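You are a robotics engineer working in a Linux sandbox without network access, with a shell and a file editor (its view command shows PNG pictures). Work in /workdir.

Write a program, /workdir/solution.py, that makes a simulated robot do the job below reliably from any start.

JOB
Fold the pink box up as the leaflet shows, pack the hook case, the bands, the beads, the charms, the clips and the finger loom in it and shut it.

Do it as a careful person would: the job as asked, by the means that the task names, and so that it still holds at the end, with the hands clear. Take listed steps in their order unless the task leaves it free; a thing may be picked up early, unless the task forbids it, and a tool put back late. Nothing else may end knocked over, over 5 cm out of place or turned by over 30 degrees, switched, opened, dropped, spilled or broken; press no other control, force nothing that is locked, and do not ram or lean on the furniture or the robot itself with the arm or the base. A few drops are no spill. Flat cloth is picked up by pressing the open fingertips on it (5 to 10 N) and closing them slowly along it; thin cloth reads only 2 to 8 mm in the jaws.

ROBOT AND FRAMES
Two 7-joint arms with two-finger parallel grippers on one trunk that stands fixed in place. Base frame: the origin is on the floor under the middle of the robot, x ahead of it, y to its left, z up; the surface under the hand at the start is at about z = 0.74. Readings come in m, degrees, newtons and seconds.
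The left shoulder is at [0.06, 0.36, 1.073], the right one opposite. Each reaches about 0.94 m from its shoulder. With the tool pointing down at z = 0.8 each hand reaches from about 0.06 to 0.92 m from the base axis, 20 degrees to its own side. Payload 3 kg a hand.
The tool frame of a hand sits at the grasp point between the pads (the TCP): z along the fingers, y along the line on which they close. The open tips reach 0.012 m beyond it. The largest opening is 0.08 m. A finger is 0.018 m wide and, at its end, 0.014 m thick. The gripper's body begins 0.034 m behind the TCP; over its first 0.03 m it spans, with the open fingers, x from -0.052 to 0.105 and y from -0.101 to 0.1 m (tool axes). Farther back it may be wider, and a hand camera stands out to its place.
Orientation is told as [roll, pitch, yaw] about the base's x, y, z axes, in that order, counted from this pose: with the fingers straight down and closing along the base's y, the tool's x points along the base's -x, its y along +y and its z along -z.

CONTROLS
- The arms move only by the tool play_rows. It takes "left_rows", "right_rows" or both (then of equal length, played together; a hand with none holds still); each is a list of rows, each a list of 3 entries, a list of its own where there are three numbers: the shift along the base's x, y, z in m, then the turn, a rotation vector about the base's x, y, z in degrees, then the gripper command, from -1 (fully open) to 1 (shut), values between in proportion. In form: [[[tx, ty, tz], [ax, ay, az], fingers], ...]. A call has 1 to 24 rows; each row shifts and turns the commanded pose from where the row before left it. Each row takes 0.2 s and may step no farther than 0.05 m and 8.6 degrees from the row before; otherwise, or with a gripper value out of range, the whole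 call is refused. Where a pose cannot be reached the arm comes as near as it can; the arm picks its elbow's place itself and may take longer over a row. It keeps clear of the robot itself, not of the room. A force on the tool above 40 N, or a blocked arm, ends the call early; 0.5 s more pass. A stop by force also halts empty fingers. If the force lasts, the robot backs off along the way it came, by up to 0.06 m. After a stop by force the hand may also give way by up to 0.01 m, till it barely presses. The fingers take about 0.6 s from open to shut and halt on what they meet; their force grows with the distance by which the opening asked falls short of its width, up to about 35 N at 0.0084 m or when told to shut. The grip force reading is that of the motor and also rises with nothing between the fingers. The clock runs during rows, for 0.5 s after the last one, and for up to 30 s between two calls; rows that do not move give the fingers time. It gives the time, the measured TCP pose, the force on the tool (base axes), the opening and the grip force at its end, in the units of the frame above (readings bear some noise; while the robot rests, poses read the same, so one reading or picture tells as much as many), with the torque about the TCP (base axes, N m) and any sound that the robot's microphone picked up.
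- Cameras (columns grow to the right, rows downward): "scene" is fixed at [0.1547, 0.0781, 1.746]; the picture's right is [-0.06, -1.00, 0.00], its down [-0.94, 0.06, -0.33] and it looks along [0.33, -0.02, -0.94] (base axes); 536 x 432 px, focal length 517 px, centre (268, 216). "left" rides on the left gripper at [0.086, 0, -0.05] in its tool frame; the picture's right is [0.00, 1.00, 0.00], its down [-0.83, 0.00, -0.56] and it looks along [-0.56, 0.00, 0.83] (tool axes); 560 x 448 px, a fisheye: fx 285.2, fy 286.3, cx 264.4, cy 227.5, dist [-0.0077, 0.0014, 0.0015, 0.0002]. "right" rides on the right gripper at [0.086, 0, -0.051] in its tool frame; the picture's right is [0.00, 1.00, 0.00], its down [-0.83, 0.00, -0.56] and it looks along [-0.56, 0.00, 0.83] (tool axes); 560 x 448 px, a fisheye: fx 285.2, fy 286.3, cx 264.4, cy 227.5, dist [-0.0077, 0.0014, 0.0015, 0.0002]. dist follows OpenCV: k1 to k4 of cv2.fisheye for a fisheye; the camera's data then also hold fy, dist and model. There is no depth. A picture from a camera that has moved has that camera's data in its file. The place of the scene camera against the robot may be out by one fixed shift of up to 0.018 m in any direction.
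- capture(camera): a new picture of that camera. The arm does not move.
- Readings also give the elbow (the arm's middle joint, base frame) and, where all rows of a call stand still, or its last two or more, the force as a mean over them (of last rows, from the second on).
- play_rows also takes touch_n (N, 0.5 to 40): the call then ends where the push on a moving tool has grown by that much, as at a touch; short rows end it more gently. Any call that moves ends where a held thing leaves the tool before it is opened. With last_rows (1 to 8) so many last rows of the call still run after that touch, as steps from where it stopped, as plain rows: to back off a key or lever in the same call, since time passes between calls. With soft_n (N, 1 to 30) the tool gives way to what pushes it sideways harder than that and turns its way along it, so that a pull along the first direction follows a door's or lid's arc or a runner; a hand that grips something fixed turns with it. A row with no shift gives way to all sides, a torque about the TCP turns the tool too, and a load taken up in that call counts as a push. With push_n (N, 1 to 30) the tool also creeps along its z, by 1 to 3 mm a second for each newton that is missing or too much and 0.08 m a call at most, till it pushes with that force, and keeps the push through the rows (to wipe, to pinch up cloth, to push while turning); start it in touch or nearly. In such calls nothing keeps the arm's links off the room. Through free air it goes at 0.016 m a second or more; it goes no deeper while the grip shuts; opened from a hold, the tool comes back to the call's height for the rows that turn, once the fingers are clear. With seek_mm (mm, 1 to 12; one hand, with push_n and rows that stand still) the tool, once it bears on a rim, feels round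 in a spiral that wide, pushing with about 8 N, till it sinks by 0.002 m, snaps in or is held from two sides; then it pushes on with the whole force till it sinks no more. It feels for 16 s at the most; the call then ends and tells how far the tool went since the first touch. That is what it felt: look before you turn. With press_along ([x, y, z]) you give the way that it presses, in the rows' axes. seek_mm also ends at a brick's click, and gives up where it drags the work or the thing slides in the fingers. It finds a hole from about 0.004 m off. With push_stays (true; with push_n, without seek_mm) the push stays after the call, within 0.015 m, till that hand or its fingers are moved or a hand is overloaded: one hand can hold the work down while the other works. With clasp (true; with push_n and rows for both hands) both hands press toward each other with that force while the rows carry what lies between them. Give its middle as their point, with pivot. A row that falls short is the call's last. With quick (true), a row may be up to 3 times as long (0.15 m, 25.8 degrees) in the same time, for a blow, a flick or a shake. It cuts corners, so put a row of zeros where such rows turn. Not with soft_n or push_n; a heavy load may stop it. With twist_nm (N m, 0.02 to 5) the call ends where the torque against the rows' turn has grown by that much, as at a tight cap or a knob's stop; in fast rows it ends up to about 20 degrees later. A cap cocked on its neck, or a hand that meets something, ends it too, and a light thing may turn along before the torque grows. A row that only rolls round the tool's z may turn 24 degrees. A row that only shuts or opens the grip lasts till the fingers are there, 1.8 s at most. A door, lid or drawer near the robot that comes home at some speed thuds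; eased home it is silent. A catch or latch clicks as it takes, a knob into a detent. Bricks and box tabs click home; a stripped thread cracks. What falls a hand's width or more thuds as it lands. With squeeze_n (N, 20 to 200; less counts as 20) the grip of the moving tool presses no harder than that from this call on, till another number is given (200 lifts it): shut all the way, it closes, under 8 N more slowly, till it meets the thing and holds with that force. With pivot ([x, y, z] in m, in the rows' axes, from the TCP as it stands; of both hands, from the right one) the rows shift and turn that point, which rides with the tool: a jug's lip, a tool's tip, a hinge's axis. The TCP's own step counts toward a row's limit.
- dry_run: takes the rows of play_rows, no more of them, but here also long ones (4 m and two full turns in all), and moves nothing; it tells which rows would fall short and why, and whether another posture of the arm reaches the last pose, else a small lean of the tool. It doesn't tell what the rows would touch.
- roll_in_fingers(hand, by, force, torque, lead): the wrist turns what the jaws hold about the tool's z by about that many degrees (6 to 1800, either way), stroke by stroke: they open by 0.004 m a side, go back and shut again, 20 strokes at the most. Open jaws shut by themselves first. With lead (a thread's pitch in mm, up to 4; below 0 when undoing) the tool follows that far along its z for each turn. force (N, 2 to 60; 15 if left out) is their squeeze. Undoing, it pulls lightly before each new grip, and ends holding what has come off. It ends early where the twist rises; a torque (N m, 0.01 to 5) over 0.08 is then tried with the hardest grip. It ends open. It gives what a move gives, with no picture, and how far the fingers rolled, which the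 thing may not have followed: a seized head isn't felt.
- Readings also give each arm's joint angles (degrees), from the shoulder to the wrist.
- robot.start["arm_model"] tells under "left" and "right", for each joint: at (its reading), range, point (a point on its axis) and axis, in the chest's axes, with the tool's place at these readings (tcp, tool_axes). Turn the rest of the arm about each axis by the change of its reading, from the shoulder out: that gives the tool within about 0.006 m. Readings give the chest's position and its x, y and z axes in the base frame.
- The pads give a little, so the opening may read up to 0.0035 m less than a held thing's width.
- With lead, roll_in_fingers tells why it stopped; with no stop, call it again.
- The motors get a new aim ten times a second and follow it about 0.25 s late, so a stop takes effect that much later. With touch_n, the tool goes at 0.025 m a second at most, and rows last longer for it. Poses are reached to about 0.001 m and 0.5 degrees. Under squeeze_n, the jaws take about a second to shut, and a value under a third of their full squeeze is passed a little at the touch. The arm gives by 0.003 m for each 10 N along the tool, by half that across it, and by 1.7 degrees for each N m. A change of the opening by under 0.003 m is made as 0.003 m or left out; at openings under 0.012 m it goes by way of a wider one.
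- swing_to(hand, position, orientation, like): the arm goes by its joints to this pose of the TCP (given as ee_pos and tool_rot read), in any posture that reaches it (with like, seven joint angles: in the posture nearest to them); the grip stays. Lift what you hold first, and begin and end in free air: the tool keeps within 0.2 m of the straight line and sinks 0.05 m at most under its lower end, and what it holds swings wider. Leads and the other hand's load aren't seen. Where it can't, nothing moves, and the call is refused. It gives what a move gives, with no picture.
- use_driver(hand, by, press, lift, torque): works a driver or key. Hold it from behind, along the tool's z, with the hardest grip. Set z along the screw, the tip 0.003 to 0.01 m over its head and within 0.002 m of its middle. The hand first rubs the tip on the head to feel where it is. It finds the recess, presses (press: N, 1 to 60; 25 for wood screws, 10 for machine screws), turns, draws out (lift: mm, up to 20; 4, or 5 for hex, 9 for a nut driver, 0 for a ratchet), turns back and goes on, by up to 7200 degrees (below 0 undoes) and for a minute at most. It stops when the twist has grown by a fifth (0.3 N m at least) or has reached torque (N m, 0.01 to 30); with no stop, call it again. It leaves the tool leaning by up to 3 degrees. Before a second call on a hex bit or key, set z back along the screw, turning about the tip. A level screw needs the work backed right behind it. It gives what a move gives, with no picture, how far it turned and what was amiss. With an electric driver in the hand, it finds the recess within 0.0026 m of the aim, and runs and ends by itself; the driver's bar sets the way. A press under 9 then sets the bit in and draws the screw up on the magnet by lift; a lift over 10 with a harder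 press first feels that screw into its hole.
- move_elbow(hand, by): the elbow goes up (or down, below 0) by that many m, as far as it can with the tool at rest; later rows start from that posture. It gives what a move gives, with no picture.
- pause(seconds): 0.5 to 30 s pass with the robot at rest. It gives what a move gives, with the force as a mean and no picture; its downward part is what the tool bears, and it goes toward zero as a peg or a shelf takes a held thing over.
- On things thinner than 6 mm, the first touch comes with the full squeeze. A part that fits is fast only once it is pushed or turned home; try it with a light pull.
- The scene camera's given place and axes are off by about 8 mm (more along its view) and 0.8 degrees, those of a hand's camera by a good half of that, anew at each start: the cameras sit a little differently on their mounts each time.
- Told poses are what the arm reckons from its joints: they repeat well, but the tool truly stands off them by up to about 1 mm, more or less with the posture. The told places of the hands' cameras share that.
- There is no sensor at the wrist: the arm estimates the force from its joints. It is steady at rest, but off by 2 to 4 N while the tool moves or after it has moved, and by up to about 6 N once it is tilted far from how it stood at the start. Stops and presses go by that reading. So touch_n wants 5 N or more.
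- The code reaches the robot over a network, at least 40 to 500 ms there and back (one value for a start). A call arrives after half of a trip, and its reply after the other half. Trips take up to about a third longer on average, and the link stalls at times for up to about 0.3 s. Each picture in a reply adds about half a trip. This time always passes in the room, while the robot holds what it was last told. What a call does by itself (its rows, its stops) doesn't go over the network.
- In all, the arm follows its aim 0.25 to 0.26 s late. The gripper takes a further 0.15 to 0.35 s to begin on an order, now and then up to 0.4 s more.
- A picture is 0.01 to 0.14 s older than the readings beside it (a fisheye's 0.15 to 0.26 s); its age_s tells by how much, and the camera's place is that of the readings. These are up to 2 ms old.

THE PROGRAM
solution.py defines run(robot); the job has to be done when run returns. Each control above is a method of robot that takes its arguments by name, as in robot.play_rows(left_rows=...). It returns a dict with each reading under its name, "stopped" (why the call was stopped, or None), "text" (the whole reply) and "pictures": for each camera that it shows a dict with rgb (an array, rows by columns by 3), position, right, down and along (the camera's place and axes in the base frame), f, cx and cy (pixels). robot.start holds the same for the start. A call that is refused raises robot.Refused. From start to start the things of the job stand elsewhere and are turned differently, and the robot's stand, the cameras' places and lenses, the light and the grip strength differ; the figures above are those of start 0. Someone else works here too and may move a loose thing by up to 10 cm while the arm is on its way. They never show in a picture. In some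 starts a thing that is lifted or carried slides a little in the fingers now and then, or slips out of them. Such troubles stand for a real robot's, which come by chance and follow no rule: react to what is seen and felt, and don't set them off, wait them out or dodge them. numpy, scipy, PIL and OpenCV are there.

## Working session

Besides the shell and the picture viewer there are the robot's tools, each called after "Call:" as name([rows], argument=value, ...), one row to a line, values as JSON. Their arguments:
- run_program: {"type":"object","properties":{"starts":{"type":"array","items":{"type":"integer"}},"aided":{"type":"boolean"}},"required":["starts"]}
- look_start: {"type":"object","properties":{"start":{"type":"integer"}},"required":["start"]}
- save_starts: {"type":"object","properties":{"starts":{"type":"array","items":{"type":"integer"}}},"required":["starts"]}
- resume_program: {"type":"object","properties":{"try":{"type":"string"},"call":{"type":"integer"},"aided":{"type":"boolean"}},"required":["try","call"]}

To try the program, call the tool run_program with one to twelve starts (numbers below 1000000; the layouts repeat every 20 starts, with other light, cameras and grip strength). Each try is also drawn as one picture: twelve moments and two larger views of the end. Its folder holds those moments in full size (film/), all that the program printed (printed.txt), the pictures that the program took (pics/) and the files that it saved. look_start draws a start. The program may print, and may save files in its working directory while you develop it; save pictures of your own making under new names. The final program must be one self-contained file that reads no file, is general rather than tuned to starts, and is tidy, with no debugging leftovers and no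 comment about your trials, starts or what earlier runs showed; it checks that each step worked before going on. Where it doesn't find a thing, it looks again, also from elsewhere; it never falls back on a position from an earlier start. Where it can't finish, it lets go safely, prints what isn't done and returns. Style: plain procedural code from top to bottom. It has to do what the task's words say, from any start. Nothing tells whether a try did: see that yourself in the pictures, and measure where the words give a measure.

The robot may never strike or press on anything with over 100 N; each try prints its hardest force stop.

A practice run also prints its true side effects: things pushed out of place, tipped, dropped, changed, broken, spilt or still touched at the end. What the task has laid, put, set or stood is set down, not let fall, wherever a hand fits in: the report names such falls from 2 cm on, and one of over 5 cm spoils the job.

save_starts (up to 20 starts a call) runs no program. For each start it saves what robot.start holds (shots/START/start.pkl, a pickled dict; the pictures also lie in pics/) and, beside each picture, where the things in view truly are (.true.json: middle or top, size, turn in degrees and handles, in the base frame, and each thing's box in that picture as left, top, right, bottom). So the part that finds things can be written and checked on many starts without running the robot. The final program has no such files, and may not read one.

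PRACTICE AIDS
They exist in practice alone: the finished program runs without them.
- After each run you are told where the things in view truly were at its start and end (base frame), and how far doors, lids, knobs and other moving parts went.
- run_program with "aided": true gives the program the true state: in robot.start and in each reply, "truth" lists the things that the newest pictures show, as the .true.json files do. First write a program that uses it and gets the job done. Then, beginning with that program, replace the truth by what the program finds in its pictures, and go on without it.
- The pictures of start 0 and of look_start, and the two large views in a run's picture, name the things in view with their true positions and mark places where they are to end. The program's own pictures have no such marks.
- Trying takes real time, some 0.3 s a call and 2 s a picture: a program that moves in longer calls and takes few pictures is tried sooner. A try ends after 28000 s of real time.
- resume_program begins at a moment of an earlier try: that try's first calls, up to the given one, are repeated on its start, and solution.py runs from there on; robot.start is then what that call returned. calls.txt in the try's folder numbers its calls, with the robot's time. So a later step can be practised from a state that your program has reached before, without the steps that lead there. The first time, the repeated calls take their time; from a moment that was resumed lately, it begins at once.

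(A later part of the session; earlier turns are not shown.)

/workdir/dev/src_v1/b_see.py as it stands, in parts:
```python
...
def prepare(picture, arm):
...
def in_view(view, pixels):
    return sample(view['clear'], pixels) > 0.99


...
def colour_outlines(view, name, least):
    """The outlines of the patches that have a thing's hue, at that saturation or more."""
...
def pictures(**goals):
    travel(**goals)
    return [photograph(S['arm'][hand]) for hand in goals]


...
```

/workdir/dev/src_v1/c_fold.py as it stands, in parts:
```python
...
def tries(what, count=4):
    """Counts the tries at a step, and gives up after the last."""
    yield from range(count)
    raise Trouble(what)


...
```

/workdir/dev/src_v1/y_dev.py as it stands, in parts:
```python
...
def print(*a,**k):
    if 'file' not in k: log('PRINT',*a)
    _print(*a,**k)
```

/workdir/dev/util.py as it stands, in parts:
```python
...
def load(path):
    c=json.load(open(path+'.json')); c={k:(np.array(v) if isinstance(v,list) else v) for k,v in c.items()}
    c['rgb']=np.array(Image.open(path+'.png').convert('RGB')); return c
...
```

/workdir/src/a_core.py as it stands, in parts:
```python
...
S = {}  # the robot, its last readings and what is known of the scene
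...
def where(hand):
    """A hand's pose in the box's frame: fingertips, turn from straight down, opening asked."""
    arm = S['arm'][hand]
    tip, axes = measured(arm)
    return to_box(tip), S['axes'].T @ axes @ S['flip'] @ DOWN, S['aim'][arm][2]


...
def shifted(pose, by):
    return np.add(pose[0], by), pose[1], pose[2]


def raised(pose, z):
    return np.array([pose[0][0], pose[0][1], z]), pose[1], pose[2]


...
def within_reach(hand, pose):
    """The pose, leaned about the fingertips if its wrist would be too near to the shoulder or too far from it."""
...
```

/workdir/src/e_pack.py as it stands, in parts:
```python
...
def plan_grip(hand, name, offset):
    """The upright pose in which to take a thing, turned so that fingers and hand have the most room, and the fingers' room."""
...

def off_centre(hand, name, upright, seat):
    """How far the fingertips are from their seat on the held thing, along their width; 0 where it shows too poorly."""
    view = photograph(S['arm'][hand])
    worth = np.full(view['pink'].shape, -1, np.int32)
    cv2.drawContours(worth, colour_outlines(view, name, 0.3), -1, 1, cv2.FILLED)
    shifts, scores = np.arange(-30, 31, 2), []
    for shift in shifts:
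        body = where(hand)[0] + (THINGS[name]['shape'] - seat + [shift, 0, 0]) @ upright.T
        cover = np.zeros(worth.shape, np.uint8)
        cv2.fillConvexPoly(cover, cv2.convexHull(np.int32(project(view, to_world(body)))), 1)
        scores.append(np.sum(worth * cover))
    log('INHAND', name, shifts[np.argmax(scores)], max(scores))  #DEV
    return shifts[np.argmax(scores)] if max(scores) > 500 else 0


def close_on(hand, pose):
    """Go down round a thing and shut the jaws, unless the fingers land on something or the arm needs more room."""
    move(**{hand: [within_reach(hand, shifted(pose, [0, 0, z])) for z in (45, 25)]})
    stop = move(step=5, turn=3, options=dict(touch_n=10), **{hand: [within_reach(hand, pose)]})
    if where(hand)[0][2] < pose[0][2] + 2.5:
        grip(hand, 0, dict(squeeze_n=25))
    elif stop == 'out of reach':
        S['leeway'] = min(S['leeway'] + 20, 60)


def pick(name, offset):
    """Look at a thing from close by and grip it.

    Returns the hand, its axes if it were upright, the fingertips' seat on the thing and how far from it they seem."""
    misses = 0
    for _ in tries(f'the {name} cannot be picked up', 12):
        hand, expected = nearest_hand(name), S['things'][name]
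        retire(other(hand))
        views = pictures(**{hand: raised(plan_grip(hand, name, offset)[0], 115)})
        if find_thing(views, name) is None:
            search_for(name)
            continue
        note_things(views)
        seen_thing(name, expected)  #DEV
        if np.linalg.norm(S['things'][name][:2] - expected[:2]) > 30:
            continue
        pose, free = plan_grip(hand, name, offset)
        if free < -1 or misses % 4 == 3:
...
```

View /workdir/view/m.png

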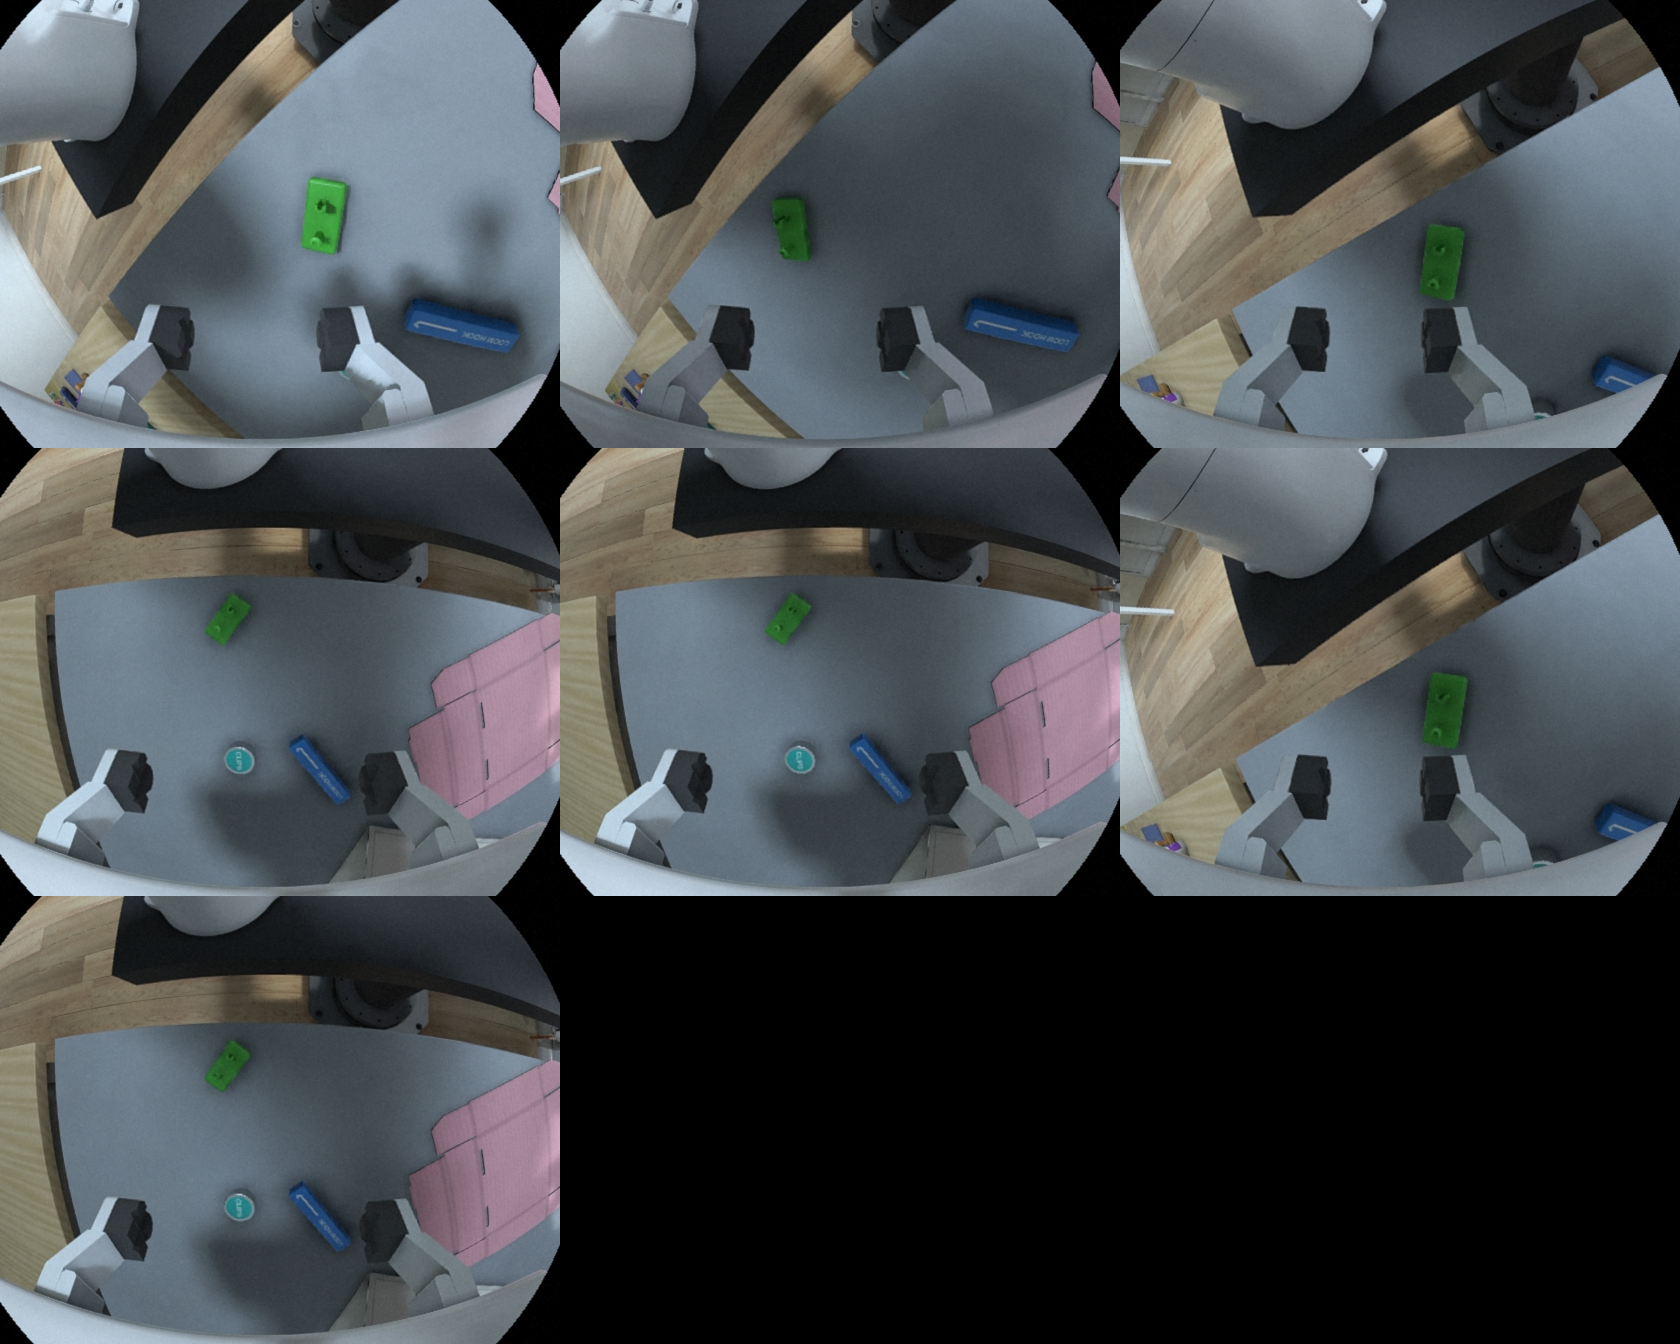

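```bash
cd /workdir; cat > /tmp/chk.py <<'P'
import json,numpy as np,cv2,sys
from PIL import Image
src=''.join(open(f'/workdir/src/{f}').read() for f in ('a_core.py','b_see.py'))
exec(src)
S['mount']={'left':np.zeros(6),'right':np.zeros(6)}
for n in ('046','056','036'):
    p=json.load(open(f'/workdir/runs/095_start419/pics/{n}_right.json')); p['rgb']=np.array(Image.open(f'/workdir/runs/095_start419/pics/{n}_right.png').convert('RGB'))
    v=prepare(p,'right')
    for o in colour_outlines(v,'finger loom',0.3):
        o=np.float32(cv2.convexHull(o)); print(n,cv2.boundingRect(o),'in view',in_view(v,o+[[-3,-3],[3,3],[3,-3],[-3,3]]).all())
P
python3 /tmp/chk.py
python3 - <<'P'
p='/workdir/src/e_pack.py'; s=open(p).read()
s=s.replace('''def off_centre(''','''def look_along(hand, pose, height):
    """A picture from that height over a pose, with the fingers pointing at it even where the hand has to lean."""
    high = raised(pose, height)
    return pictures(**{hand: shifted(high, 0.65 * height * within_reach(hand, high)[1][:, 2] * [1, 1, 0])})


def off_centre(''',1)
s=s.replace('''    for _ in tries(f'the {name} cannot be picked up', 12):''','''    for again in tries(f'the {name} cannot be picked up', 14):''')
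s=s.replace('''        views = pictures(**{hand: raised(plan_grip(hand, name, offset)[0], 115)})
''','''        views = look_along(hand, plan_grip(hand, name, offset)[0], 115 + 15 * (again % 3))
''')
s=s.replace("if where(hand)[0][2] < pose[0][2] + 2.5:","if where(hand)[0][2] < pose[0][2] + (1.5 if stop else 2.5):")
open(p,'w').write(s)
P
dev/mk.sh -
```

```text
046 (299, 224, 46, 77) in view False
056 (302, 224, 46, 77) in view False
036 (301, 177, 46, 78) in view True
```

Call:
run_program(starts=[419,420,421,422,423,424,425,426,429,431,432,433], aided=true)

```text
start 419: the program ran to its end; ended at 852 s after 427 calls; force stops 0; side effects: none; picture: runs/096_start419/film.png
truly, at the start (base frame, m): pink box middle [0.39, 0.061, 0.741], turned 26.0 degrees; hook case middle [0.449, -0.225, 0.748], turned -139.0 degrees; pink box inside top [0.389, 0.063, 0.743], turned 26.0 degrees; bands middle [0.353, 0.449, 0.75], turned -5.0 degrees; beads middle [0.537, 0.49, 0.75], turned -65.0 degrees; charms middle [0.525, 0.392, 0.75], turned 128.0 degrees; clips middle [0.292, -0.154, 0.748], turned 4.0 degrees; finger loom middle [0.314, -0.269, 0.751], turned 134.0 degrees; pink box inner wall middle [0.454, -0.073, 0.741], turned to 0.0 degrees (shut 90.0, open 0.0); pink box wall top middle [0.443, -0.049, 0.741], turned to -0.0 degrees (shut 90.0, open 0.0); pink box front wall middle [0.431, -0.025, 0.741], turned to -0.0 degrees (shut 90.0, open 0.0); leaflet middle [0.685, 0.032, 0.873], turned -105.0 degrees; pink box right front ear middle [0.527, 0.019, 0.741], turned to -0.0 degrees (shut 90.0, open 0.0); pink box right lid wing middle [0.394, 0.272, 0.741], turned to 0.0 degrees (shut 90.0, open 0.0); pink box left front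 ear middle [0.337, -0.072, 0.741], turned to -0.0 degrees (shut 90.0, open 0.0); pink box right side middle [0.485, 0.107, 0.741], turned to -0.0 degrees (shut 90.0, open 0.0)
truly, at the end (base frame, m): pink box middle [0.398, -0.114, 0.741], turned 0.0 degrees; pink box inside top [0.398, -0.112, 0.743], turned 0.0 degrees; pink box wall top middle [0.398, -0.182, 0.789], turned to 88.7 degrees (shut 90.0, open 0.0); pink box front wall middle [0.398, -0.186, 0.765], turned to 89.4 degrees (shut 90.0, open 0.0); pink box inner wall middle [0.398, -0.179, 0.765], turned to 90.4 degrees (shut 90.0, open 0.0); pink box lid flap middle [0.398, -0.174, 0.767], turned to 86.1 degrees (shut 90.0, open 0.0); pink box lid middle [0.398, -0.107, 0.787], turned to 93.6 degrees (shut 90.0, open 0.0); pink box right side middle [0.479, -0.114, 0.765], turned to 89.4 degrees (shut 90.0, open 0.0); pink box right lid wing middle [0.473, -0.109, 0.77], turned to 94.7 degrees (shut 90.0, open 0.0); pink box left lid wing middle [0.322, -0.11, 0.77], turned to 94.4 degrees (shut 90.0, open 0.0); pink box left side middle [0.316, -0.114, 0.765], turned to 89.4 degrees (shut 90.0, open 0.0); pink box back wall middle [0.397, -0.041, 0.765], turned to 87.4 degrees (shut 90.0, open 0.0); leaflet middle [0.685, 0.032, 0.873], turned -105.0 degrees
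truly, parts that move: pink box inner wall turns from 90 (shut) to 0 (open) degrees: 0 at the start, 0 to 109.5 on the way, 90.4 at the end; pink box wall top turns from 90 (shut) to 0 (open) degrees: -0 at the start, -0.3 to 97.8 on the way, 88.7 at the end; pink box front wall turns from 90 (shut) to 0 (open) degrees: -0 at the start, -0.2 to 91.1 on the way, 89.4 at the end; pink box right front ear turns from 90 (shut) to 0 (open) degrees: -0 at the start, -24 to 144.4 on the way, 89.6 at the end; pink box right lid wing turns from 90 (shut) to 0 (open) degrees: 0 at the start, 0 to 167.3 on the way, 94.7 at the end; pink box left front ear turns from 90 (shut) to 0 (open) degrees: -0 at the start, -24.4 to 148.5 on the way, 89.6 at the end; pink box right side turns from 90 (shut) to 0 (open) degrees: -0 at the start, -0 to 146.7 on the way, 89.4 at the end; pink box right back ear turns from 90 (shut) to 0 (open) degrees: 0 at the start, -24.4 to 160.6 on the way, 89.5 at the end
The box is folded, packed and shut.

start 420: the program ran to its end; ended at 1090 s after 533 calls; force stops 0; side effects: none; picture: runs/096_start420/film.png
truly, at the start (base frame, m): pink box middle [0.547, -0.035, 0.741], turned -3.0 degrees; hook case middle [0.468, -0.328, 0.748], turned 177.0 degrees; pink box inside top [0.547, -0.034, 0.743], turned -3.0 degrees; bands middle [0.43, 0.358, 0.75], turned -51.0 degrees; beads middle [0.73, 0.337, 0.75], turned 147.0 degrees; charms middle [0.5, 0.336, 0.75], turned 171.0 degrees; clips middle [0.497, -0.255, 0.748], turned -115.0 degrees; finger loom middle [0.58, -0.271, 0.751], turned -18.0 degrees; pink box left lid wing middle [0.463, 0.158, 0.741], turned to 0.0 degrees (shut 90.0, open 0.0); pink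 box lid flap middle [0.563, 0.235, 0.741], turned to 0.0 degrees (shut 90.0, open 0.0); pink box lid middle [0.558, 0.15, 0.741], turned to 0.0 degrees (shut 90.0, open 0.0); pink box left back ear middle [0.448, 0.065, 0.741], turned to 0.0 degrees (shut 90.0, open 0.0); pink box back wall middle [0.553, 0.06, 0.741], turned to -0.0 degrees (shut 90.0, open 0.0); pink box right lid wing middle [0.653, 0.147, 0.741], turned to 0.0 degrees (shut 90.0, open 0.0); pink box right back ear middle [0.657, 0.053, 0.741], turned to 0.0 degrees (shut 90.0, open 0.0); pink box inner wall middle [0.538, -0.184, 0.741], turned to 0.0 degrees (shut 90.0, open 0.0)
truly, at the end (base frame, m): pink box inside top [0.539, -0.116, 0.743], turned 0.0 degrees; pink box wall top middle [0.539, -0.186, 0.789], turned to 88.2 degrees (shut 90.0, open 0.0); pink box front wall middle [0.539, -0.189, 0.765], turned to 89.4 degrees (shut 90.0, open 0.0); pink box inner wall middle [0.539, -0.182, 0.766], turned to 90.9 degrees (shut 90.0, open 0.0); pink box lid flap middle [0.539, -0.178, 0.768], turned to 86.6 degrees (shut 90.0, open 0.0); pink box left side middle [0.457, -0.117, 0.765], turned to 89.2 degrees (shut 90.0, open 0.0); pink box left lid wing middle [0.463, -0.113, 0.77], turned to 93.3 degrees (shut 90.0, open 0.0); pink box lid middle [0.539, -0.11, 0.788], turned to 93.0 degrees (shut 90.0, open 0.0); pink box right side middle [0.621, -0.118, 0.765], turned to 89.2 degrees (shut 90.0, open 0.0); pink box left back ear middle [0.484, -0.049, 0.765], turned to 89.4 degrees (shut 90.0, open 0.0); pink box back wall middle [0.54, -0.045, 0.765], turned to 87.3 degrees (shut 90.0, open 0.0)
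truly, parts that move: pink box left lid wing turns from 90 (shut) to 0 (open) degrees: 0 at the start, 0 to 164.1 on the way, 93.3 at the end; pink box lid flap turns from 90 (shut) to 0 (open) degrees: 0 at the start, 0 to 100.7 on the way, 86.6 at the end; pink box lid turns from 90 (shut) to 0 (open) degrees: 0 at the start, 0 to 93 on the way, 93 at the end; pink box left back ear turns from 90 (shut) to 0 (open) degrees: 0 at the start, -25.3 to 162.9 on the way, 89.4 at the end; pink box back wall turns from 90 (shut) to 0 (open) degrees: -0 at the start, -0.5 to 90.6 on the way, 87.3 at the end; pink box right lid wing turns from 90 (shut) to 0 (open) degrees: 0 at the start, 0 to 164.1 on the way, 93.8 at the end; pink box right back ear turns from 90 (shut) to 0 (open) degrees: 0 at the start, -18.3 to 160.9 on the way, 89.4 at the end; pink box inner wall turns from 90 (shut) to 0 (open) degrees: 0 at the start, 0 to 108 on the way, 90.9 at the end
The box is folded, packed and shut.

start 421: the program ran to its end; ended at 859 s after 437 calls; force stops 0; side effects: none; picture: runs/096_start421/film.png
truly, at the start (base frame, m): pink box middle [0.514, 0.048, 0.741], turned 20.0 degrees; hook case middle [0.696, -0.258, 0.748], turned -22.0 degrees; pink box inside top [0.514, 0.049, 0.743], turned 20.0 degrees; bands middle [0.698, 0.399, 0.75], turned -14.0 degrees; beads middle [0.507, 0.392, 0.75], turned 28.0 degrees; charms middle [0.427, 0.419, 0.75], turned 111.0 degrees; clips middle [0.545, -0.273, 0.748], turned -117.0 degrees; finger loom middle [0.578, -0.182, 0.751], turned 114.0 degrees; pink box inner wall middle [0.566, -0.092, 0.741], turned to 0.0 degrees (shut 90.0, open 0.0); pink box right lid wing middle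 [0.538, 0.257, 0.741], turned to 0.0 degrees (shut 90.0, open 0.0); pink box wall top middle [0.557, -0.067, 0.741], turned to -0.0 degrees (shut 90.0, open 0.0); pink box lid middle [0.45, 0.221, 0.741], turned to -0.0 degrees (shut 90.0, open 0.0); pink box front wall middle [0.548, -0.042, 0.741], turned to -0.0 degrees (shut 90.0, open 0.0); pink box lid flap middle [0.42, 0.301, 0.741], turned to 0.0 degrees (shut 90.0, open 0.0); pink box left front ear middle [0.45, -0.08, 0.741], turned to -0.0 degrees (shut 90.0, open 0.0); pink box right back ear middle [0.58, 0.173, 0.741], turned to 0.0 degrees (shut 90.0, open 0.0)
truly, at the end (base frame, m): pink box middle [0.537, -0.114, 0.741], turned 0.0 degrees; pink box inside top [0.537, -0.112, 0.743], turned 0.0 degrees; pink box wall top middle [0.536, -0.182, 0.789], turned to 85.9 degrees (shut 90.0, open 0.0); pink box front wall middle [0.536, -0.185, 0.765], turned to 89.4 degrees (shut 90.0, open 0.0); pink box inner wall middle [0.537, -0.178, 0.766], turned to 93.3 degrees (shut 90.0, open 0.0); pink box lid flap middle [0.537, -0.174, 0.767], turned to 86.1 degrees (shut 90.0, open 0.0); pink box left side middle [0.455, -0.113, 0.765], turned to 89.3 degrees (shut 90.0, open 0.0); pink box left lid wing middle [0.461, -0.109, 0.77], turned to 93.6 degrees (shut 90.0, open 0.0); pink box lid middle [0.537, -0.107, 0.787], turned to 93.5 degrees (shut 90.0, open 0.0); pink box right side middle [0.618, -0.114, 0.765], turned to 89.3 degrees (shut 90.0, open 0.0); pink box left back ear middle [0.482, -0.045, 0.765], turned to 89.6 degrees (shut 90.0, open 0.0); pink box back wall middle [0.537, -0.041, 0.765], turned to 87.4 degrees (shut 90.0, open 0.0)
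truly, parts that move: pink box inner wall turns from 90 (shut) to 0 (open) degrees: 0 at the start, 0 to 107 on the way, 93.3 at the end; pink box right lid wing turns from 90 (shut) to 0 (open) degrees: 0 at the start, 0 to 166.4 on the way, 94 at the end; pink box wall top turns from 90 (shut) to 0 (open) degrees: -0 at the start, -0.3 to 92 on the way, 85.9 at the end; pink box lid turns from 90 (shut) to 0 (open) degrees: -0 at the start, -0 to 93.5 on the way, 93.5 at the end; pink box front wall turns from 90 (shut) to 0 (open) degrees: -0 at the start, -0 to 91.7 on the way, 89.4 at the end; pink box lid flap turns from 90 (shut) to 0 (open) degrees: 0 at the start, 0 to 104 on the way, 86.1 at the end; pink box left front ear turns from 90 (shut) to 0 (open) degrees: -0 at the start, -23.4 to 147.1 on the way, 89.6 at the end; pink box right back ear turns from 90 (shut) to 0 (open) degrees: 0 at the start, -17.8 to 158.2 on the way, 89.6 at the end
The box is folded, packed and shut.

start 422: the program ran to its end; ended at 728 s after 396 calls; force stops 0; side effects: none; picture: runs/096_start422/film.png
truly, at the start (base frame, m): pink box middle [0.435, -0.028, 0.741], turned 5.0 degrees; hook case middle [0.502, -0.383, 0.748], turned -13.0 degrees; pink box inside top [0.434, -0.026, 0.743], turned 5.0 degrees; bands middle [0.314, 0.225, 0.75], turned -45.0 degrees; beads middle [0.484, 0.33, 0.75], turned -19.0 degrees; charms middle [0.604, 0.226, 0.75], turned 70.0 degrees; clips middle [0.367, -0.353, 0.748], turned -118.0 degrees; finger loom middle [0.435, -0.312, 0.751], turned -40.0 degrees; pink box right lid wing middle [0.513, 0.168, 0.741], turned to 0.0 degrees (shut 90.0, open 0.0); pink box right back ear middle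 [0.531, 0.075, 0.741], turned to 0.0 degrees (shut 90.0, open 0.0); pink box lid middle [0.419, 0.157, 0.741], turned to -0.0 degrees (shut 90.0, open 0.0); pink box back wall middle [0.427, 0.067, 0.741], turned to -0.0 degrees (shut 90.0, open 0.0); pink box lid flap middle [0.412, 0.242, 0.741], turned to 0.0 degrees (shut 90.0, open 0.0); pink box right side middle [0.539, -0.019, 0.741], turned to -0.0 degrees (shut 90.0, open 0.0); pink box inner wall middle [0.447, -0.176, 0.741], turned to 0.0 degrees (shut 90.0, open 0.0); pink box wall top middle [0.445, -0.15, 0.741], turned to -0.0 degrees (shut 90.0, open 0.0)
truly, at the end (base frame, m): pink box middle [0.443, -0.12, 0.741], turned -1.0 degrees; pink box inside top [0.443, -0.118, 0.743], turned -1.0 degrees; pink box wall top middle [0.441, -0.189, 0.789], turned to 87.6 degrees (shut 90.0, open 0.0); pink box front wall middle [0.441, -0.192, 0.765], turned to 89.4 degrees (shut 90.0, open 0.0); pink box inner wall middle [0.441, -0.185, 0.766], turned to 91.5 degrees (shut 90.0, open 0.0); pink box lid flap middle [0.441, -0.18, 0.767], turned to 86.2 degrees (shut 90.0, open 0.0); pink box lid middle [0.443, -0.113, 0.788], turned to 93.4 degrees (shut 90.0, open 0.0); pink box right side middle [0.524, -0.122, 0.765], turned to 89.3 degrees (shut 90.0, open 0.0); pink box left lid wing middle [0.367, -0.114, 0.77], turned to 94.2 degrees (shut 90.0, open 0.0); pink box left side middle [0.361, -0.118, 0.765], turned to 89.3 degrees (shut 90.0, open 0.0); leaflet middle [0.721, -0.151, 0.873], turned -101.0 degrees; pink box back wall middle [0.444, -0.047, 0.765], turned to 87.4 degrees (shut 90.0, open 0.0); pink box left back ear middle [0.389, -0.05, 0.765], turned to 89.5 degrees (shut 90.0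, open 0.0)
truly, parts that move: pink box right lid wing turns from 90 (shut) to 0 (open) degrees: 0 at the start, 0 to 164.3 on the way, 92.4 at the end; pink box right back ear turns from 90 (shut) to 0 (open) degrees: 0 at the start, -23.3 to 163.4 on the way, 89.5 at the end; pink box lid turns from 90 (shut) to 0 (open) degrees: -0 at the start, -0 to 93.4 on the way, 93.4 at the end; pink box back wall turns from 90 (shut) to 0 (open) degrees: -0 at the start, -0.3 to 90.6 on the way, 87.4 at the end; pink box lid flap turns from 90 (shut) to 0 (open) degrees: 0 at the start, 0 to 103.7 on the way, 86.2 at the end; pink box right side turns from 90 (shut) to 0 (open) degrees: -0 at the start, -0 to 146.4 on the way, 89.3 at the end; pink box inner wall turns from 90 (shut) to 0 (open) degrees: 0 at the start, 0 to 108.9 on the way, 91.5 at the end; pink box wall top turns from 90 (shut) to 0 (open) degrees: -0 at the start, -0.3 to 97.5 on the way, 87.6 at the end
The box is folded, packed and shut.

start 423: the program ran to its end; ended at 825 s after 443 calls; force stops 0; side effects: none; picture: runs/096_start423/film.png
truly, at the start (base frame, m): pink box middle [0.563, 0.233, 0.741], turned -165.0 degrees; hook case middle [0.688, -0.105, 0.748], turned -14.0 degrees; pink box inside top [0.564, 0.232, 0.743], turned -165.0 degrees; bands middle [0.489, 0.464, 0.75], turned 57.0 degrees; beads middle [0.41, 0.478, 0.75], turned 60.0 degrees; charms middle [0.456, 0.547, 0.75], turned -90.0 degrees; clips middle [0.432, -0.197, 0.748], turned -146.0 degrees; finger loom middle [0.428, 0.015, 0.751], turned 159.0 degrees; pink box lid flap middle [0.634, -0.028, 0.741], turned to 0.0 degrees (shut 90.0, open 0.0); pink box lid middle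 [0.612, 0.054, 0.741], turned to 0.0 degrees (shut 90.0, open 0.0); pink box left lid wing middle [0.704, 0.076, 0.741], turned to 0.0 degrees (shut 90.0, open 0.0); pink box right lid wing middle [0.521, 0.027, 0.741], turned to 0.0 degrees (shut 90.0, open 0.0); pink box right front ear middle [0.437, 0.3, 0.741], turned to -0.0 degrees (shut 90.0, open 0.0); pink box inner wall middle [0.525, 0.377, 0.741], turned to 0.0 degrees (shut 90.0, open 0.0); pink box wall top middle [0.532, 0.351, 0.741], turned to -0.0 degrees (shut 90.0, open 0.0); pink box back wall middle [0.588, 0.141, 0.741], turned to -0.0 degrees (shut 90.0, open 0.0)
truly, at the end (base frame, m): pink box middle [0.487, 0.115, 0.741], turned -179.0 degrees; pink box inside top [0.487, 0.114, 0.743], turned -179.0 degrees; pink box wall top middle [0.485, 0.184, 0.789], turned to 87.6 degrees (shut 90.0, open 0.0); pink box front wall middle [0.485, 0.187, 0.765], turned to 89.4 degrees (shut 90.0, open 0.0); pink box inner wall middle [0.485, 0.18, 0.766], turned to 91.5 degrees (shut 90.0, open 0.0); pink box lid middle [0.487, 0.108, 0.787], turned to 93.8 degrees (shut 90.0, open 0.0); pink box right side middle [0.405, 0.114, 0.765], turned to 89.4 degrees (shut 90.0, open 0.0); pink box right lid wing middle [0.411, 0.109, 0.769], turned to 93.5 degrees (shut 90.0, open 0.0); pink box left side middle [0.568, 0.117, 0.765], turned to 89.4 degrees (shut 90.0, open 0.0); pink box right back ear middle [0.433, 0.046, 0.765], turned to 89.5 degrees (shut 90.0, open 0.0); pink box back wall middle [0.488, 0.043, 0.765], turned to 87.4 degrees (shut 90.0, open 0.0); leaflet middle [0.843, 0.227, 0.873], turned -77.0 degrees
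truly, parts that move: pink box lid flap turns from 90 (shut) to 0 (open) degrees: 0 at the start, 0 to 101.2 on the way, 85.8 at the end; pink box lid turns from 90 (shut) to 0 (open) degrees: 0 at the start, 0 to 93.8 on the way, 93.8 at the end; pink box left lid wing turns from 90 (shut) to 0 (open) degrees: 0 at the start, 0 to 162.1 on the way, 91.5 at the end; pink box right lid wing turns from 90 (shut) to 0 (open) degrees: 0 at the start, 0 to 165.6 on the way, 93.5 at the end; pink box right front ear turns from 90 (shut) to 0 (open) degrees: -0 at the start, -25.1 to 144.1 on the way, 89.6 at the end; pink box inner wall turns from 90 (shut) to 0 (open) degrees: 0 at the start, 0 to 107.3 on the way, 91.5 at the end; pink box wall top turns from 90 (shut) to 0 (open) degrees: -0 at the start, -0.2 to 93.8 on the way, 87.6 at the end; pink box back wall turns from 90 (shut) to 0 (open) degrees: -0 at the start, -0.2 to 90.6 on the way, 87.4 at the end
The box is folded, packed and shut.

start 424: the program ran to its end; ended at 800 s after 427 calls; force stops 0; side effects: none; picture: runs/096_start424/film.png
truly, at the start (base frame, m): pink box middle [0.613, -0.043, 0.741], turned 1.0 degrees; hook case middle [0.611, -0.378, 0.748], turned -31.0 degrees; pink box inside top [0.613, -0.041, 0.743], turned 1.0 degrees; bands middle [0.606, 0.394, 0.75], turned 0.0 degrees; beads middle [0.71, 0.258, 0.75], turned -158.0 degrees; charms middle [0.503, 0.26, 0.75], turned -152.0 degrees; clips middle [0.519, -0.261, 0.748], turned -126.0 degrees; finger loom middle [0.516, -0.342, 0.751], turned -174.0 degrees; pink box inner wall middle [0.617, -0.192, 0.741], turned to 0.0 degrees (shut 90.0, open 0.0); pink box wall top middle [0.616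, -0.165, 0.741], turned to -0.0 degrees (shut 90.0, open 0.0); pink box left front ear middle [0.511, -0.143, 0.741], turned to -0.0 degrees (shut 90.0, open 0.0); pink box front wall middle [0.616, -0.138, 0.741], turned to -0.0 degrees (shut 90.0, open 0.0); pink box left lid wing middle [0.514, 0.143, 0.741], turned to 0.0 degrees (shut 90.0, open 0.0); pink box lid middle [0.609, 0.142, 0.741], turned to -0.0 degrees (shut 90.0, open 0.0); pink box lid flap middle [0.607, 0.227, 0.741], turned to 0.0 degrees (shut 90.0, open 0.0); pink box right front ear middle [0.721, -0.138, 0.741], turned to -0.0 degrees (shut 90.0, open 0.0)
truly, at the end (base frame, m): pink box middle [0.586, -0.117, 0.741], turned -1.0 degrees; pink box inside top [0.586, -0.115, 0.743], turned -1.0 degrees; pink box wall top middle [0.584, -0.185, 0.789], turned to 84.7 degrees (shut 90.0, open 0.0); pink box front wall middle [0.584, -0.188, 0.765], turned to 89.4 degrees (shut 90.0, open 0.0); pink box inner wall middle [0.584, -0.181, 0.766], turned to 94.4 degrees (shut 90.0, open 0.0); pink box lid flap middle [0.584, -0.177, 0.77], turned to 86.9 degrees (shut 90.0, open 0.0); pink box left side middle [0.504, -0.115, 0.765], turned to 89.2 degrees (shut 90.0, open 0.0); pink box left lid wing middle [0.509, -0.11, 0.771], turned to 91.0 degrees (shut 90.0, open 0.0); pink box lid middle [0.586, -0.109, 0.789], turned to 92.6 degrees (shut 90.0, open 0.0); pink box right side middle [0.667, -0.119, 0.765], turned to 89.2 degrees (shut 90.0, open 0.0); pink box left back ear middle [0.532, -0.047, 0.765], turned to 89.5 degrees (shut 90.0, open 0.0); pink box back wall middle [0.587, -0.044, 0.765], turned to 87.3 degrees (shut 90.0, open 0.0)
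truly, parts that move: pink box inner wall turns from 90 (shut) to 0 (open) degrees: 0 at the start, 0 to 110.8 on the way, 94.4 at the end; pink box wall top turns from 90 (shut) to 0 (open) degrees: -0 at the start, -0.3 to 86.2 on the way, 84.7 at the end; pink box left front ear turns from 90 (shut) to 0 (open) degrees: -0 at the start, -23.2 to 148.1 on the way, 89.6 at the end; pink box front wall turns from 90 (shut) to 0 (open) degrees: -0 at the start, -0 to 91.3 on the way, 89.4 at the end; pink box left lid wing turns from 90 (shut) to 0 (open) degrees: 0 at the start, 0 to 161.2 on the way, 91 at the end; pink box lid turns from 90 (shut) to 0 (open) degrees: -0 at the start, -0.1 to 92.6 on the way, 92.6 at the end; pink box lid flap turns from 90 (shut) to 0 (open) degrees: 0 at the start, 0 to 101.3 on the way, 86.9 at the end; pink box right front ear turns from 90 (shut) to 0 (open) degrees: -0 at the start, -18.1 to 146.9 on the way, 89.6 at the end
The box is folded, packed and shut.

start 425: the program ran to its end; ended at 848 s after 427 calls; force stops 0; side effects: none; picture: runs/096_start425/film.png
truly, at the start (base frame, m): pink box middle [0.622, -0.101, 0.741], turned -1.0 degrees; hook case middle [0.565, -0.417, 0.748], turned 8.0 degrees; pink box inside top [0.622, -0.099, 0.743], turned -1.0 degrees; bands middle [0.429, 0.265, 0.75], turned 73.0 degrees; beads middle [0.542, 0.288, 0.75], turned -100.0 degrees; charms middle [0.757, 0.229, 0.75], turned 68.0 degrees; clips middle [0.435, -0.313, 0.748], turned -107.0 degrees; finger loom middle [0.573, -0.319, 0.751], turned 43.0 degrees; pink box inner wall middle [0.62, -0.25, 0.741], turned to 0.0 degrees (shut 90.0, open 0.0); pink box wall top middle [0.62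, -0.223, 0.741], turned to -0.0 degrees (shut 90.0, open 0.0); pink box left front ear middle [0.516, -0.197, 0.741], turned to -0.0 degrees (shut 90.0, open 0.0); pink box front wall middle [0.621, -0.196, 0.741], turned to -0.0 degrees (shut 90.0, open 0.0); pink box left lid wing middle [0.531, 0.089, 0.741], turned to 0.0 degrees (shut 90.0, open 0.0); pink box lid flap middle [0.627, 0.17, 0.741], turned to 0.0 degrees (shut 90.0, open 0.0); pink box right front ear middle [0.726, -0.2, 0.741], turned to -0.0 degrees (shut 90.0, open 0.0); pink box lid middle [0.625, 0.084, 0.741], turned to -0.0 degrees (shut 90.0, open 0.0)
truly, at the end (base frame, m): pink box middle [0.54, -0.117, 0.741], turned -1.0 degrees; pink box inside top [0.54, -0.116, 0.743], turned -1.0 degrees; pink box wall top middle [0.539, -0.186, 0.789], turned to 88.0 degrees (shut 90.0, open 0.0); pink box front wall middle [0.539, -0.189, 0.765], turned to 89.4 degrees (shut 90.0, open 0.0); pink box inner wall middle [0.539, -0.182, 0.766], turned to 91.2 degrees (shut 90.0, open 0.0); pink box lid flap middle [0.539, -0.177, 0.769], turned to 86.6 degrees (shut 90.0, open 0.0); pink box left side middle [0.458, -0.116, 0.765], turned to 89.2 degrees (shut 90.0, open 0.0); pink box left lid wing middle [0.465, -0.112, 0.77], turned to 93.8 degrees (shut 90.0, open 0.0); pink box lid middle [0.54, -0.11, 0.788], turned to 93.0 degrees (shut 90.0, open 0.0); pink box right side middle [0.622, -0.119, 0.765], turned to 89.2 degrees (shut 90.0, open 0.0); pink box left back ear middle [0.486, -0.048, 0.765], turned to 89.4 degrees (shut 90.0, open 0.0); pink box back wall middle [0.541, -0.045, 0.765], turned to 87.3 degrees (shut 90.0, open 0.0)
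truly, parts that move: pink box inner wall turns from 90 (shut) to 0 (open) degrees: 0 at the start, 0 to 109.7 on the way, 91.2 at the end; pink box wall top turns from 90 (shut) to 0 (open) degrees: -0 at the start, -0.3 to 97.6 on the way, 88 at the end; pink box left front ear turns from 90 (shut) to 0 (open) degrees: -0 at the start, -27.8 to 148.1 on the way, 89.6 at the end; pink box front wall turns from 90 (shut) to 0 (open) degrees: -0 at the start, -0 to 91 on the way, 89.4 at the end; pink box left lid wing turns from 90 (shut) to 0 (open) degrees: 0 at the start, 0 to 165.6 on the way, 93.8 at the end; pink box lid flap turns from 90 (shut) to 0 (open) degrees: 0 at the start, 0 to 102.2 on the way, 86.6 at the end; pink box right front ear turns from 90 (shut) to 0 (open) degrees: -0 at the start, -20.7 to 146.1 on the way, 89.6 at the end; pink box lid turns from 90 (shut) to 0 (open) degrees: -0 at the start, -0 to 93 on the way, 93 at the end
The box is folded, packed and shut.

start 426: the program ran to its end; ended at 728 s after 432 calls; force stops 0; side effects: none; picture: runs/096_start426/film.png
truly, at the start (base frame, m): pink box middle [0.369, 0.067, 0.741], turned -16.0 degrees; hook case middle [0.54, -0.113, 0.748], turned -123.0 degrees; pink box inside top [0.369, 0.069, 0.743], turned -16.0 degrees; bands middle [0.581, 0.491, 0.75], turned 32.0 degrees; beads middle [0.382, 0.446, 0.75], turned -19.0 degrees; charms middle [0.458, 0.495, 0.75], turned 23.0 degrees; clips middle [0.434, -0.182, 0.748], turned 75.0 degrees; finger loom middle [0.352, -0.252, 0.751], turned -109.0 degrees; pink box right front ear middle [0.443, -0.055, 0.741], turned to -0.0 degrees (shut 90.0, open 0.0); pink box lid flap middle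 [0.443, 0.328, 0.741], turned to 0.0 degrees (shut 90.0, open 0.0); pink box lid middle [0.419, 0.246, 0.741], turned to 0.0 degrees (shut 90.0, open 0.0); pink box left lid wing middle [0.329, 0.274, 0.741], turned to 0.0 degrees (shut 90.0, open 0.0); pink box right lid wing middle [0.511, 0.223, 0.741], turned to 0.0 degrees (shut 90.0, open 0.0); pink box right side middle [0.47, 0.039, 0.741], turned to -0.0 degrees (shut 90.0, open 0.0); pink box back wall middle [0.395, 0.159, 0.741], turned to -0.0 degrees (shut 90.0, open 0.0); pink box left back ear middle [0.294, 0.187, 0.741], turned to 0.0 degrees (shut 90.0, open 0.0)
truly, at the end (base frame, m): pink box middle [0.444, -0.114, 0.741], turned 0.0 degrees; pink box inside top [0.444, -0.112, 0.743], turned 0.0 degrees; pink box wall top middle [0.444, -0.182, 0.789], turned to 88.0 degrees (shut 90.0, open 0.0); pink box front wall middle [0.444, -0.186, 0.765], turned to 89.4 degrees (shut 90.0, open 0.0); pink box lid flap middle [0.444, -0.174, 0.769], turned to 86.7 degrees (shut 90.0, open 0.0); pink box lid middle [0.444, -0.107, 0.788], turned to 92.9 degrees (shut 90.0, open 0.0); pink box right side middle [0.526, -0.114, 0.765], turned to 89.2 degrees (shut 90.0, open 0.0); pink box left lid wing middle [0.368, -0.109, 0.77], turned to 92.8 degrees (shut 90.0, open 0.0); pink box left side middle [0.362, -0.113, 0.765], turned to 89.2 degrees (shut 90.0, open 0.0); leaflet middle [0.706, 0.177, 0.873], turned -96.0 degrees; pink box back wall middle [0.444, -0.041, 0.765], turned to 87.3 degrees (shut 90.0, open 0.0); pink box left back ear middle [0.389, -0.045, 0.765], turned to 89.4 degrees (shut 90.0, open 0.0)
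truly, parts that move: pink box right front ear turns from 90 (shut) to 0 (open) degrees: -0 at the start, -23.4 to 146 on the way, 89.6 at the end; pink box lid flap turns from 90 (shut) to 0 (open) degrees: 0 at the start, 0 to 100.3 on the way, 86.7 at the end; pink box lid turns from 90 (shut) to 0 (open) degrees: 0 at the start, -0.1 to 92.9 on the way, 92.9 at the end; pink box left lid wing turns from 90 (shut) to 0 (open) degrees: 0 at the start, 0 to 165.3 on the way, 92.8 at the end; pink box right lid wing turns from 90 (shut) to 0 (open) degrees: 0 at the start, 0 to 165 on the way, 92.5 at the end; pink box right side turns from 90 (shut) to 0 (open) degrees: -0 at the start, -0 to 146.6 on the way, 89.2 at the end; pink box back wall turns from 90 (shut) to 0 (open) degrees: -0 at the start, -0.4 to 90.6 on the way, 87.3 at the end; pink box left back ear turns from 90 (shut) to 0 (open) degrees: 0 at the start, -26.9 to 161.3 on the way, 89.4 at the end
The box is folded, packed and shut.

start 429: the program ran to its end; ended at 831 s after 455 calls; force stops 0; side effects: none; picture: runs/096_start429/film.png
truly, at the start (base frame, m): pink box middle [0.469, 0.052, 0.741], turned 2.0 degrees; hook case middle [0.499, -0.255, 0.748], turned -94.0 degrees; pink box inside top [0.469, 0.053, 0.743], turned 2.0 degrees; bands middle [0.357, 0.462, 0.75], turned 56.0 degrees; beads middle [0.456, 0.556, 0.75], turned 76.0 degrees; charms middle [0.465, 0.417, 0.75], turned -15.0 degrees; clips middle [0.311, -0.136, 0.748], turned -26.0 degrees; finger loom middle [0.425, -0.198, 0.751], turned -59.0 degrees; pink box right front ear middle [0.577, -0.042, 0.741], turned to -0.0 degrees (shut 90.0, open 0.0); pink box front wall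 middle [0.472, -0.044, 0.741], turned to -0.0 degrees (shut 90.0, open 0.0); pink box wall top middle [0.473, -0.07, 0.741], turned to -0.0 degrees (shut 90.0, open 0.0); pink box inner wall middle [0.474, -0.097, 0.741], turned to 0.0 degrees (shut 90.0, open 0.0); pink box right side middle [0.574, 0.055, 0.741], turned to -0.0 degrees (shut 90.0, open 0.0); pink box lid flap middle [0.459, 0.322, 0.741], turned to 0.0 degrees (shut 90.0, open 0.0); pink box left front ear middle [0.367, -0.049, 0.741], turned to -0.0 degrees (shut 90.0, open 0.0); pink box right lid wing middle [0.557, 0.243, 0.741], turned to 0.0 degrees (shut 90.0, open 0.0)
truly, at the end (base frame, m): pink box middle [0.441, -0.114, 0.741], turned 0.0 degrees; pink box inside top [0.441, -0.112, 0.743], turned 0.0 degrees; pink box wall top middle [0.44, -0.183, 0.789], turned to 88.1 degrees (shut 90.0, open 0.0); pink box front wall middle [0.44, -0.186, 0.765], turned to 89.4 degrees (shut 90.0, open 0.0); pink box inner wall middle [0.44, -0.179, 0.766], turned to 91.0 degrees (shut 90.0, open 0.0); pink box lid flap middle [0.44, -0.174, 0.77], turned to 87.0 degrees (shut 90.0, open 0.0); pink box lid middle [0.441, -0.107, 0.789], turned to 92.5 degrees (shut 90.0, open 0.0); pink box right side middle [0.522, -0.114, 0.765], turned to 89.2 degrees (shut 90.0, open 0.0); pink box left lid wing middle [0.364, -0.11, 0.771], turned to 92.1 degrees (shut 90.0, open 0.0); pink box left side middle [0.359, -0.114, 0.765], turned to 89.2 degrees (shut 90.0, open 0.0); pink box back wall middle [0.441, -0.041, 0.765], turned to 87.3 degrees (shut 90.0, open 0.0); pink box left back ear middle [0.385, -0.045, 0.765], turned to 89.4 degrees (shut 90.0, open 0.0); leaflet middle [0.823, 0.163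, 0.873], turned -106.0 degrees
truly, parts that move: pink box right front ear turns from 90 (shut) to 0 (open) degrees: -0 at the start, -24.3 to 143.7 on the way, 89.6 at the end; pink box front wall turns from 90 (shut) to 0 (open) degrees: -0 at the start, -0.1 to 91 on the way, 89.4 at the end; pink box wall top turns from 90 (shut) to 0 (open) degrees: -0 at the start, -0.3 to 98.2 on the way, 88.1 at the end; pink box inner wall turns from 90 (shut) to 0 (open) degrees: 0 at the start, 0 to 107.1 on the way, 91 at the end; pink box right side turns from 90 (shut) to 0 (open) degrees: -0 at the start, -0 to 146.9 on the way, 89.2 at the end; pink box lid flap turns from 90 (shut) to 0 (open) degrees: 0 at the start, 0 to 100.3 on the way, 87 at the end; pink box left front ear turns from 90 (shut) to 0 (open) degrees: -0 at the start, -27.8 to 146.4 on the way, 89.6 at the end; pink box right lid wing turns from 90 (shut) to 0 (open) degrees: 0 at the start, 0 to 162.3 on the way, 91.4 at the end
The box is folded, packed and shut.

start 431: the program ran to its end; ended at 714 s after 408 calls; force stops 0; side effects: none; picture: runs/096_start431/film.png
truly, at the start (base frame, m): pink box middle [0.469, 0.062, 0.741], turned 3.0 degrees; hook case middle [0.543, -0.232, 0.748], turned 6.0 degrees; pink box inside top [0.469, 0.064, 0.743], turned 3.0 degrees; bands middle [0.449, 0.45, 0.75], turned -4.0 degrees; beads middle [0.518, 0.435, 0.75], turned -13.0 degrees; charms middle [0.607, 0.283, 0.75], turned -148.0 degrees; clips middle [0.537, -0.327, 0.748], turned -137.0 degrees; finger loom middle [0.454, -0.431, 0.751], turned 179.0 degrees; pink box inner wall middle [0.477, -0.086, 0.741], turned to 0.0 degrees (shut 90.0, open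 0.0); pink box wall top middle [0.476, -0.06, 0.741], turned to -0.0 degrees (shut 90.0, open 0.0); pink box lid flap middle [0.455, 0.332, 0.741], turned to 0.0 degrees (shut 90.0, open 0.0); pink box right lid wing middle [0.554, 0.255, 0.741], turned to 0.0 degrees (shut 90.0, open 0.0); pink box front wall middle [0.474, -0.033, 0.741], turned to -0.0 degrees (shut 90.0, open 0.0); pink box lid middle [0.46, 0.247, 0.741], turned to -0.0 degrees (shut 90.0, open 0.0); pink box right front ear middle [0.579, -0.03, 0.741], turned to -0.0 degrees (shut 90.0, open 0.0); pink box left lid wing middle [0.365, 0.245, 0.741], turned to 0.0 degrees (shut 90.0, open 0.0)
truly, at the end (base frame, m): pink box middle [0.442, -0.118, 0.741], turned 0.0 degrees; pink box inside top [0.442, -0.116, 0.743], turned 0.0 degrees; pink box wall top middle [0.441, -0.187, 0.789], turned to 88.1 degrees (shut 90.0, open 0.0); pink box front wall middle [0.441, -0.19, 0.765], turned to 89.4 degrees (shut 90.0, open 0.0); pink box inner wall middle [0.441, -0.183, 0.766], turned to 91.1 degrees (shut 90.0, open 0.0); pink box lid flap middle [0.441, -0.178, 0.768], turned to 86.5 degrees (shut 90.0, open 0.0); pink box lid middle [0.442, -0.111, 0.788], turned to 93.1 degrees (shut 90.0, open 0.0); pink box right side middle [0.524, -0.119, 0.765], turned to 89.2 degrees (shut 90.0, open 0.0); pink box left lid wing middle [0.366, -0.113, 0.77], turned to 93.0 degrees (shut 90.0, open 0.0); pink box left side middle [0.36, -0.117, 0.765], turned to 89.2 degrees (shut 90.0, open 0.0); pink box back wall middle [0.442, -0.045, 0.765], turned to 87.4 degrees (shut 90.0, open 0.0); pink box left back ear middle [0.387, -0.049, 0.765], turned to 89.4 degrees (shut 90.0, open 0.0)
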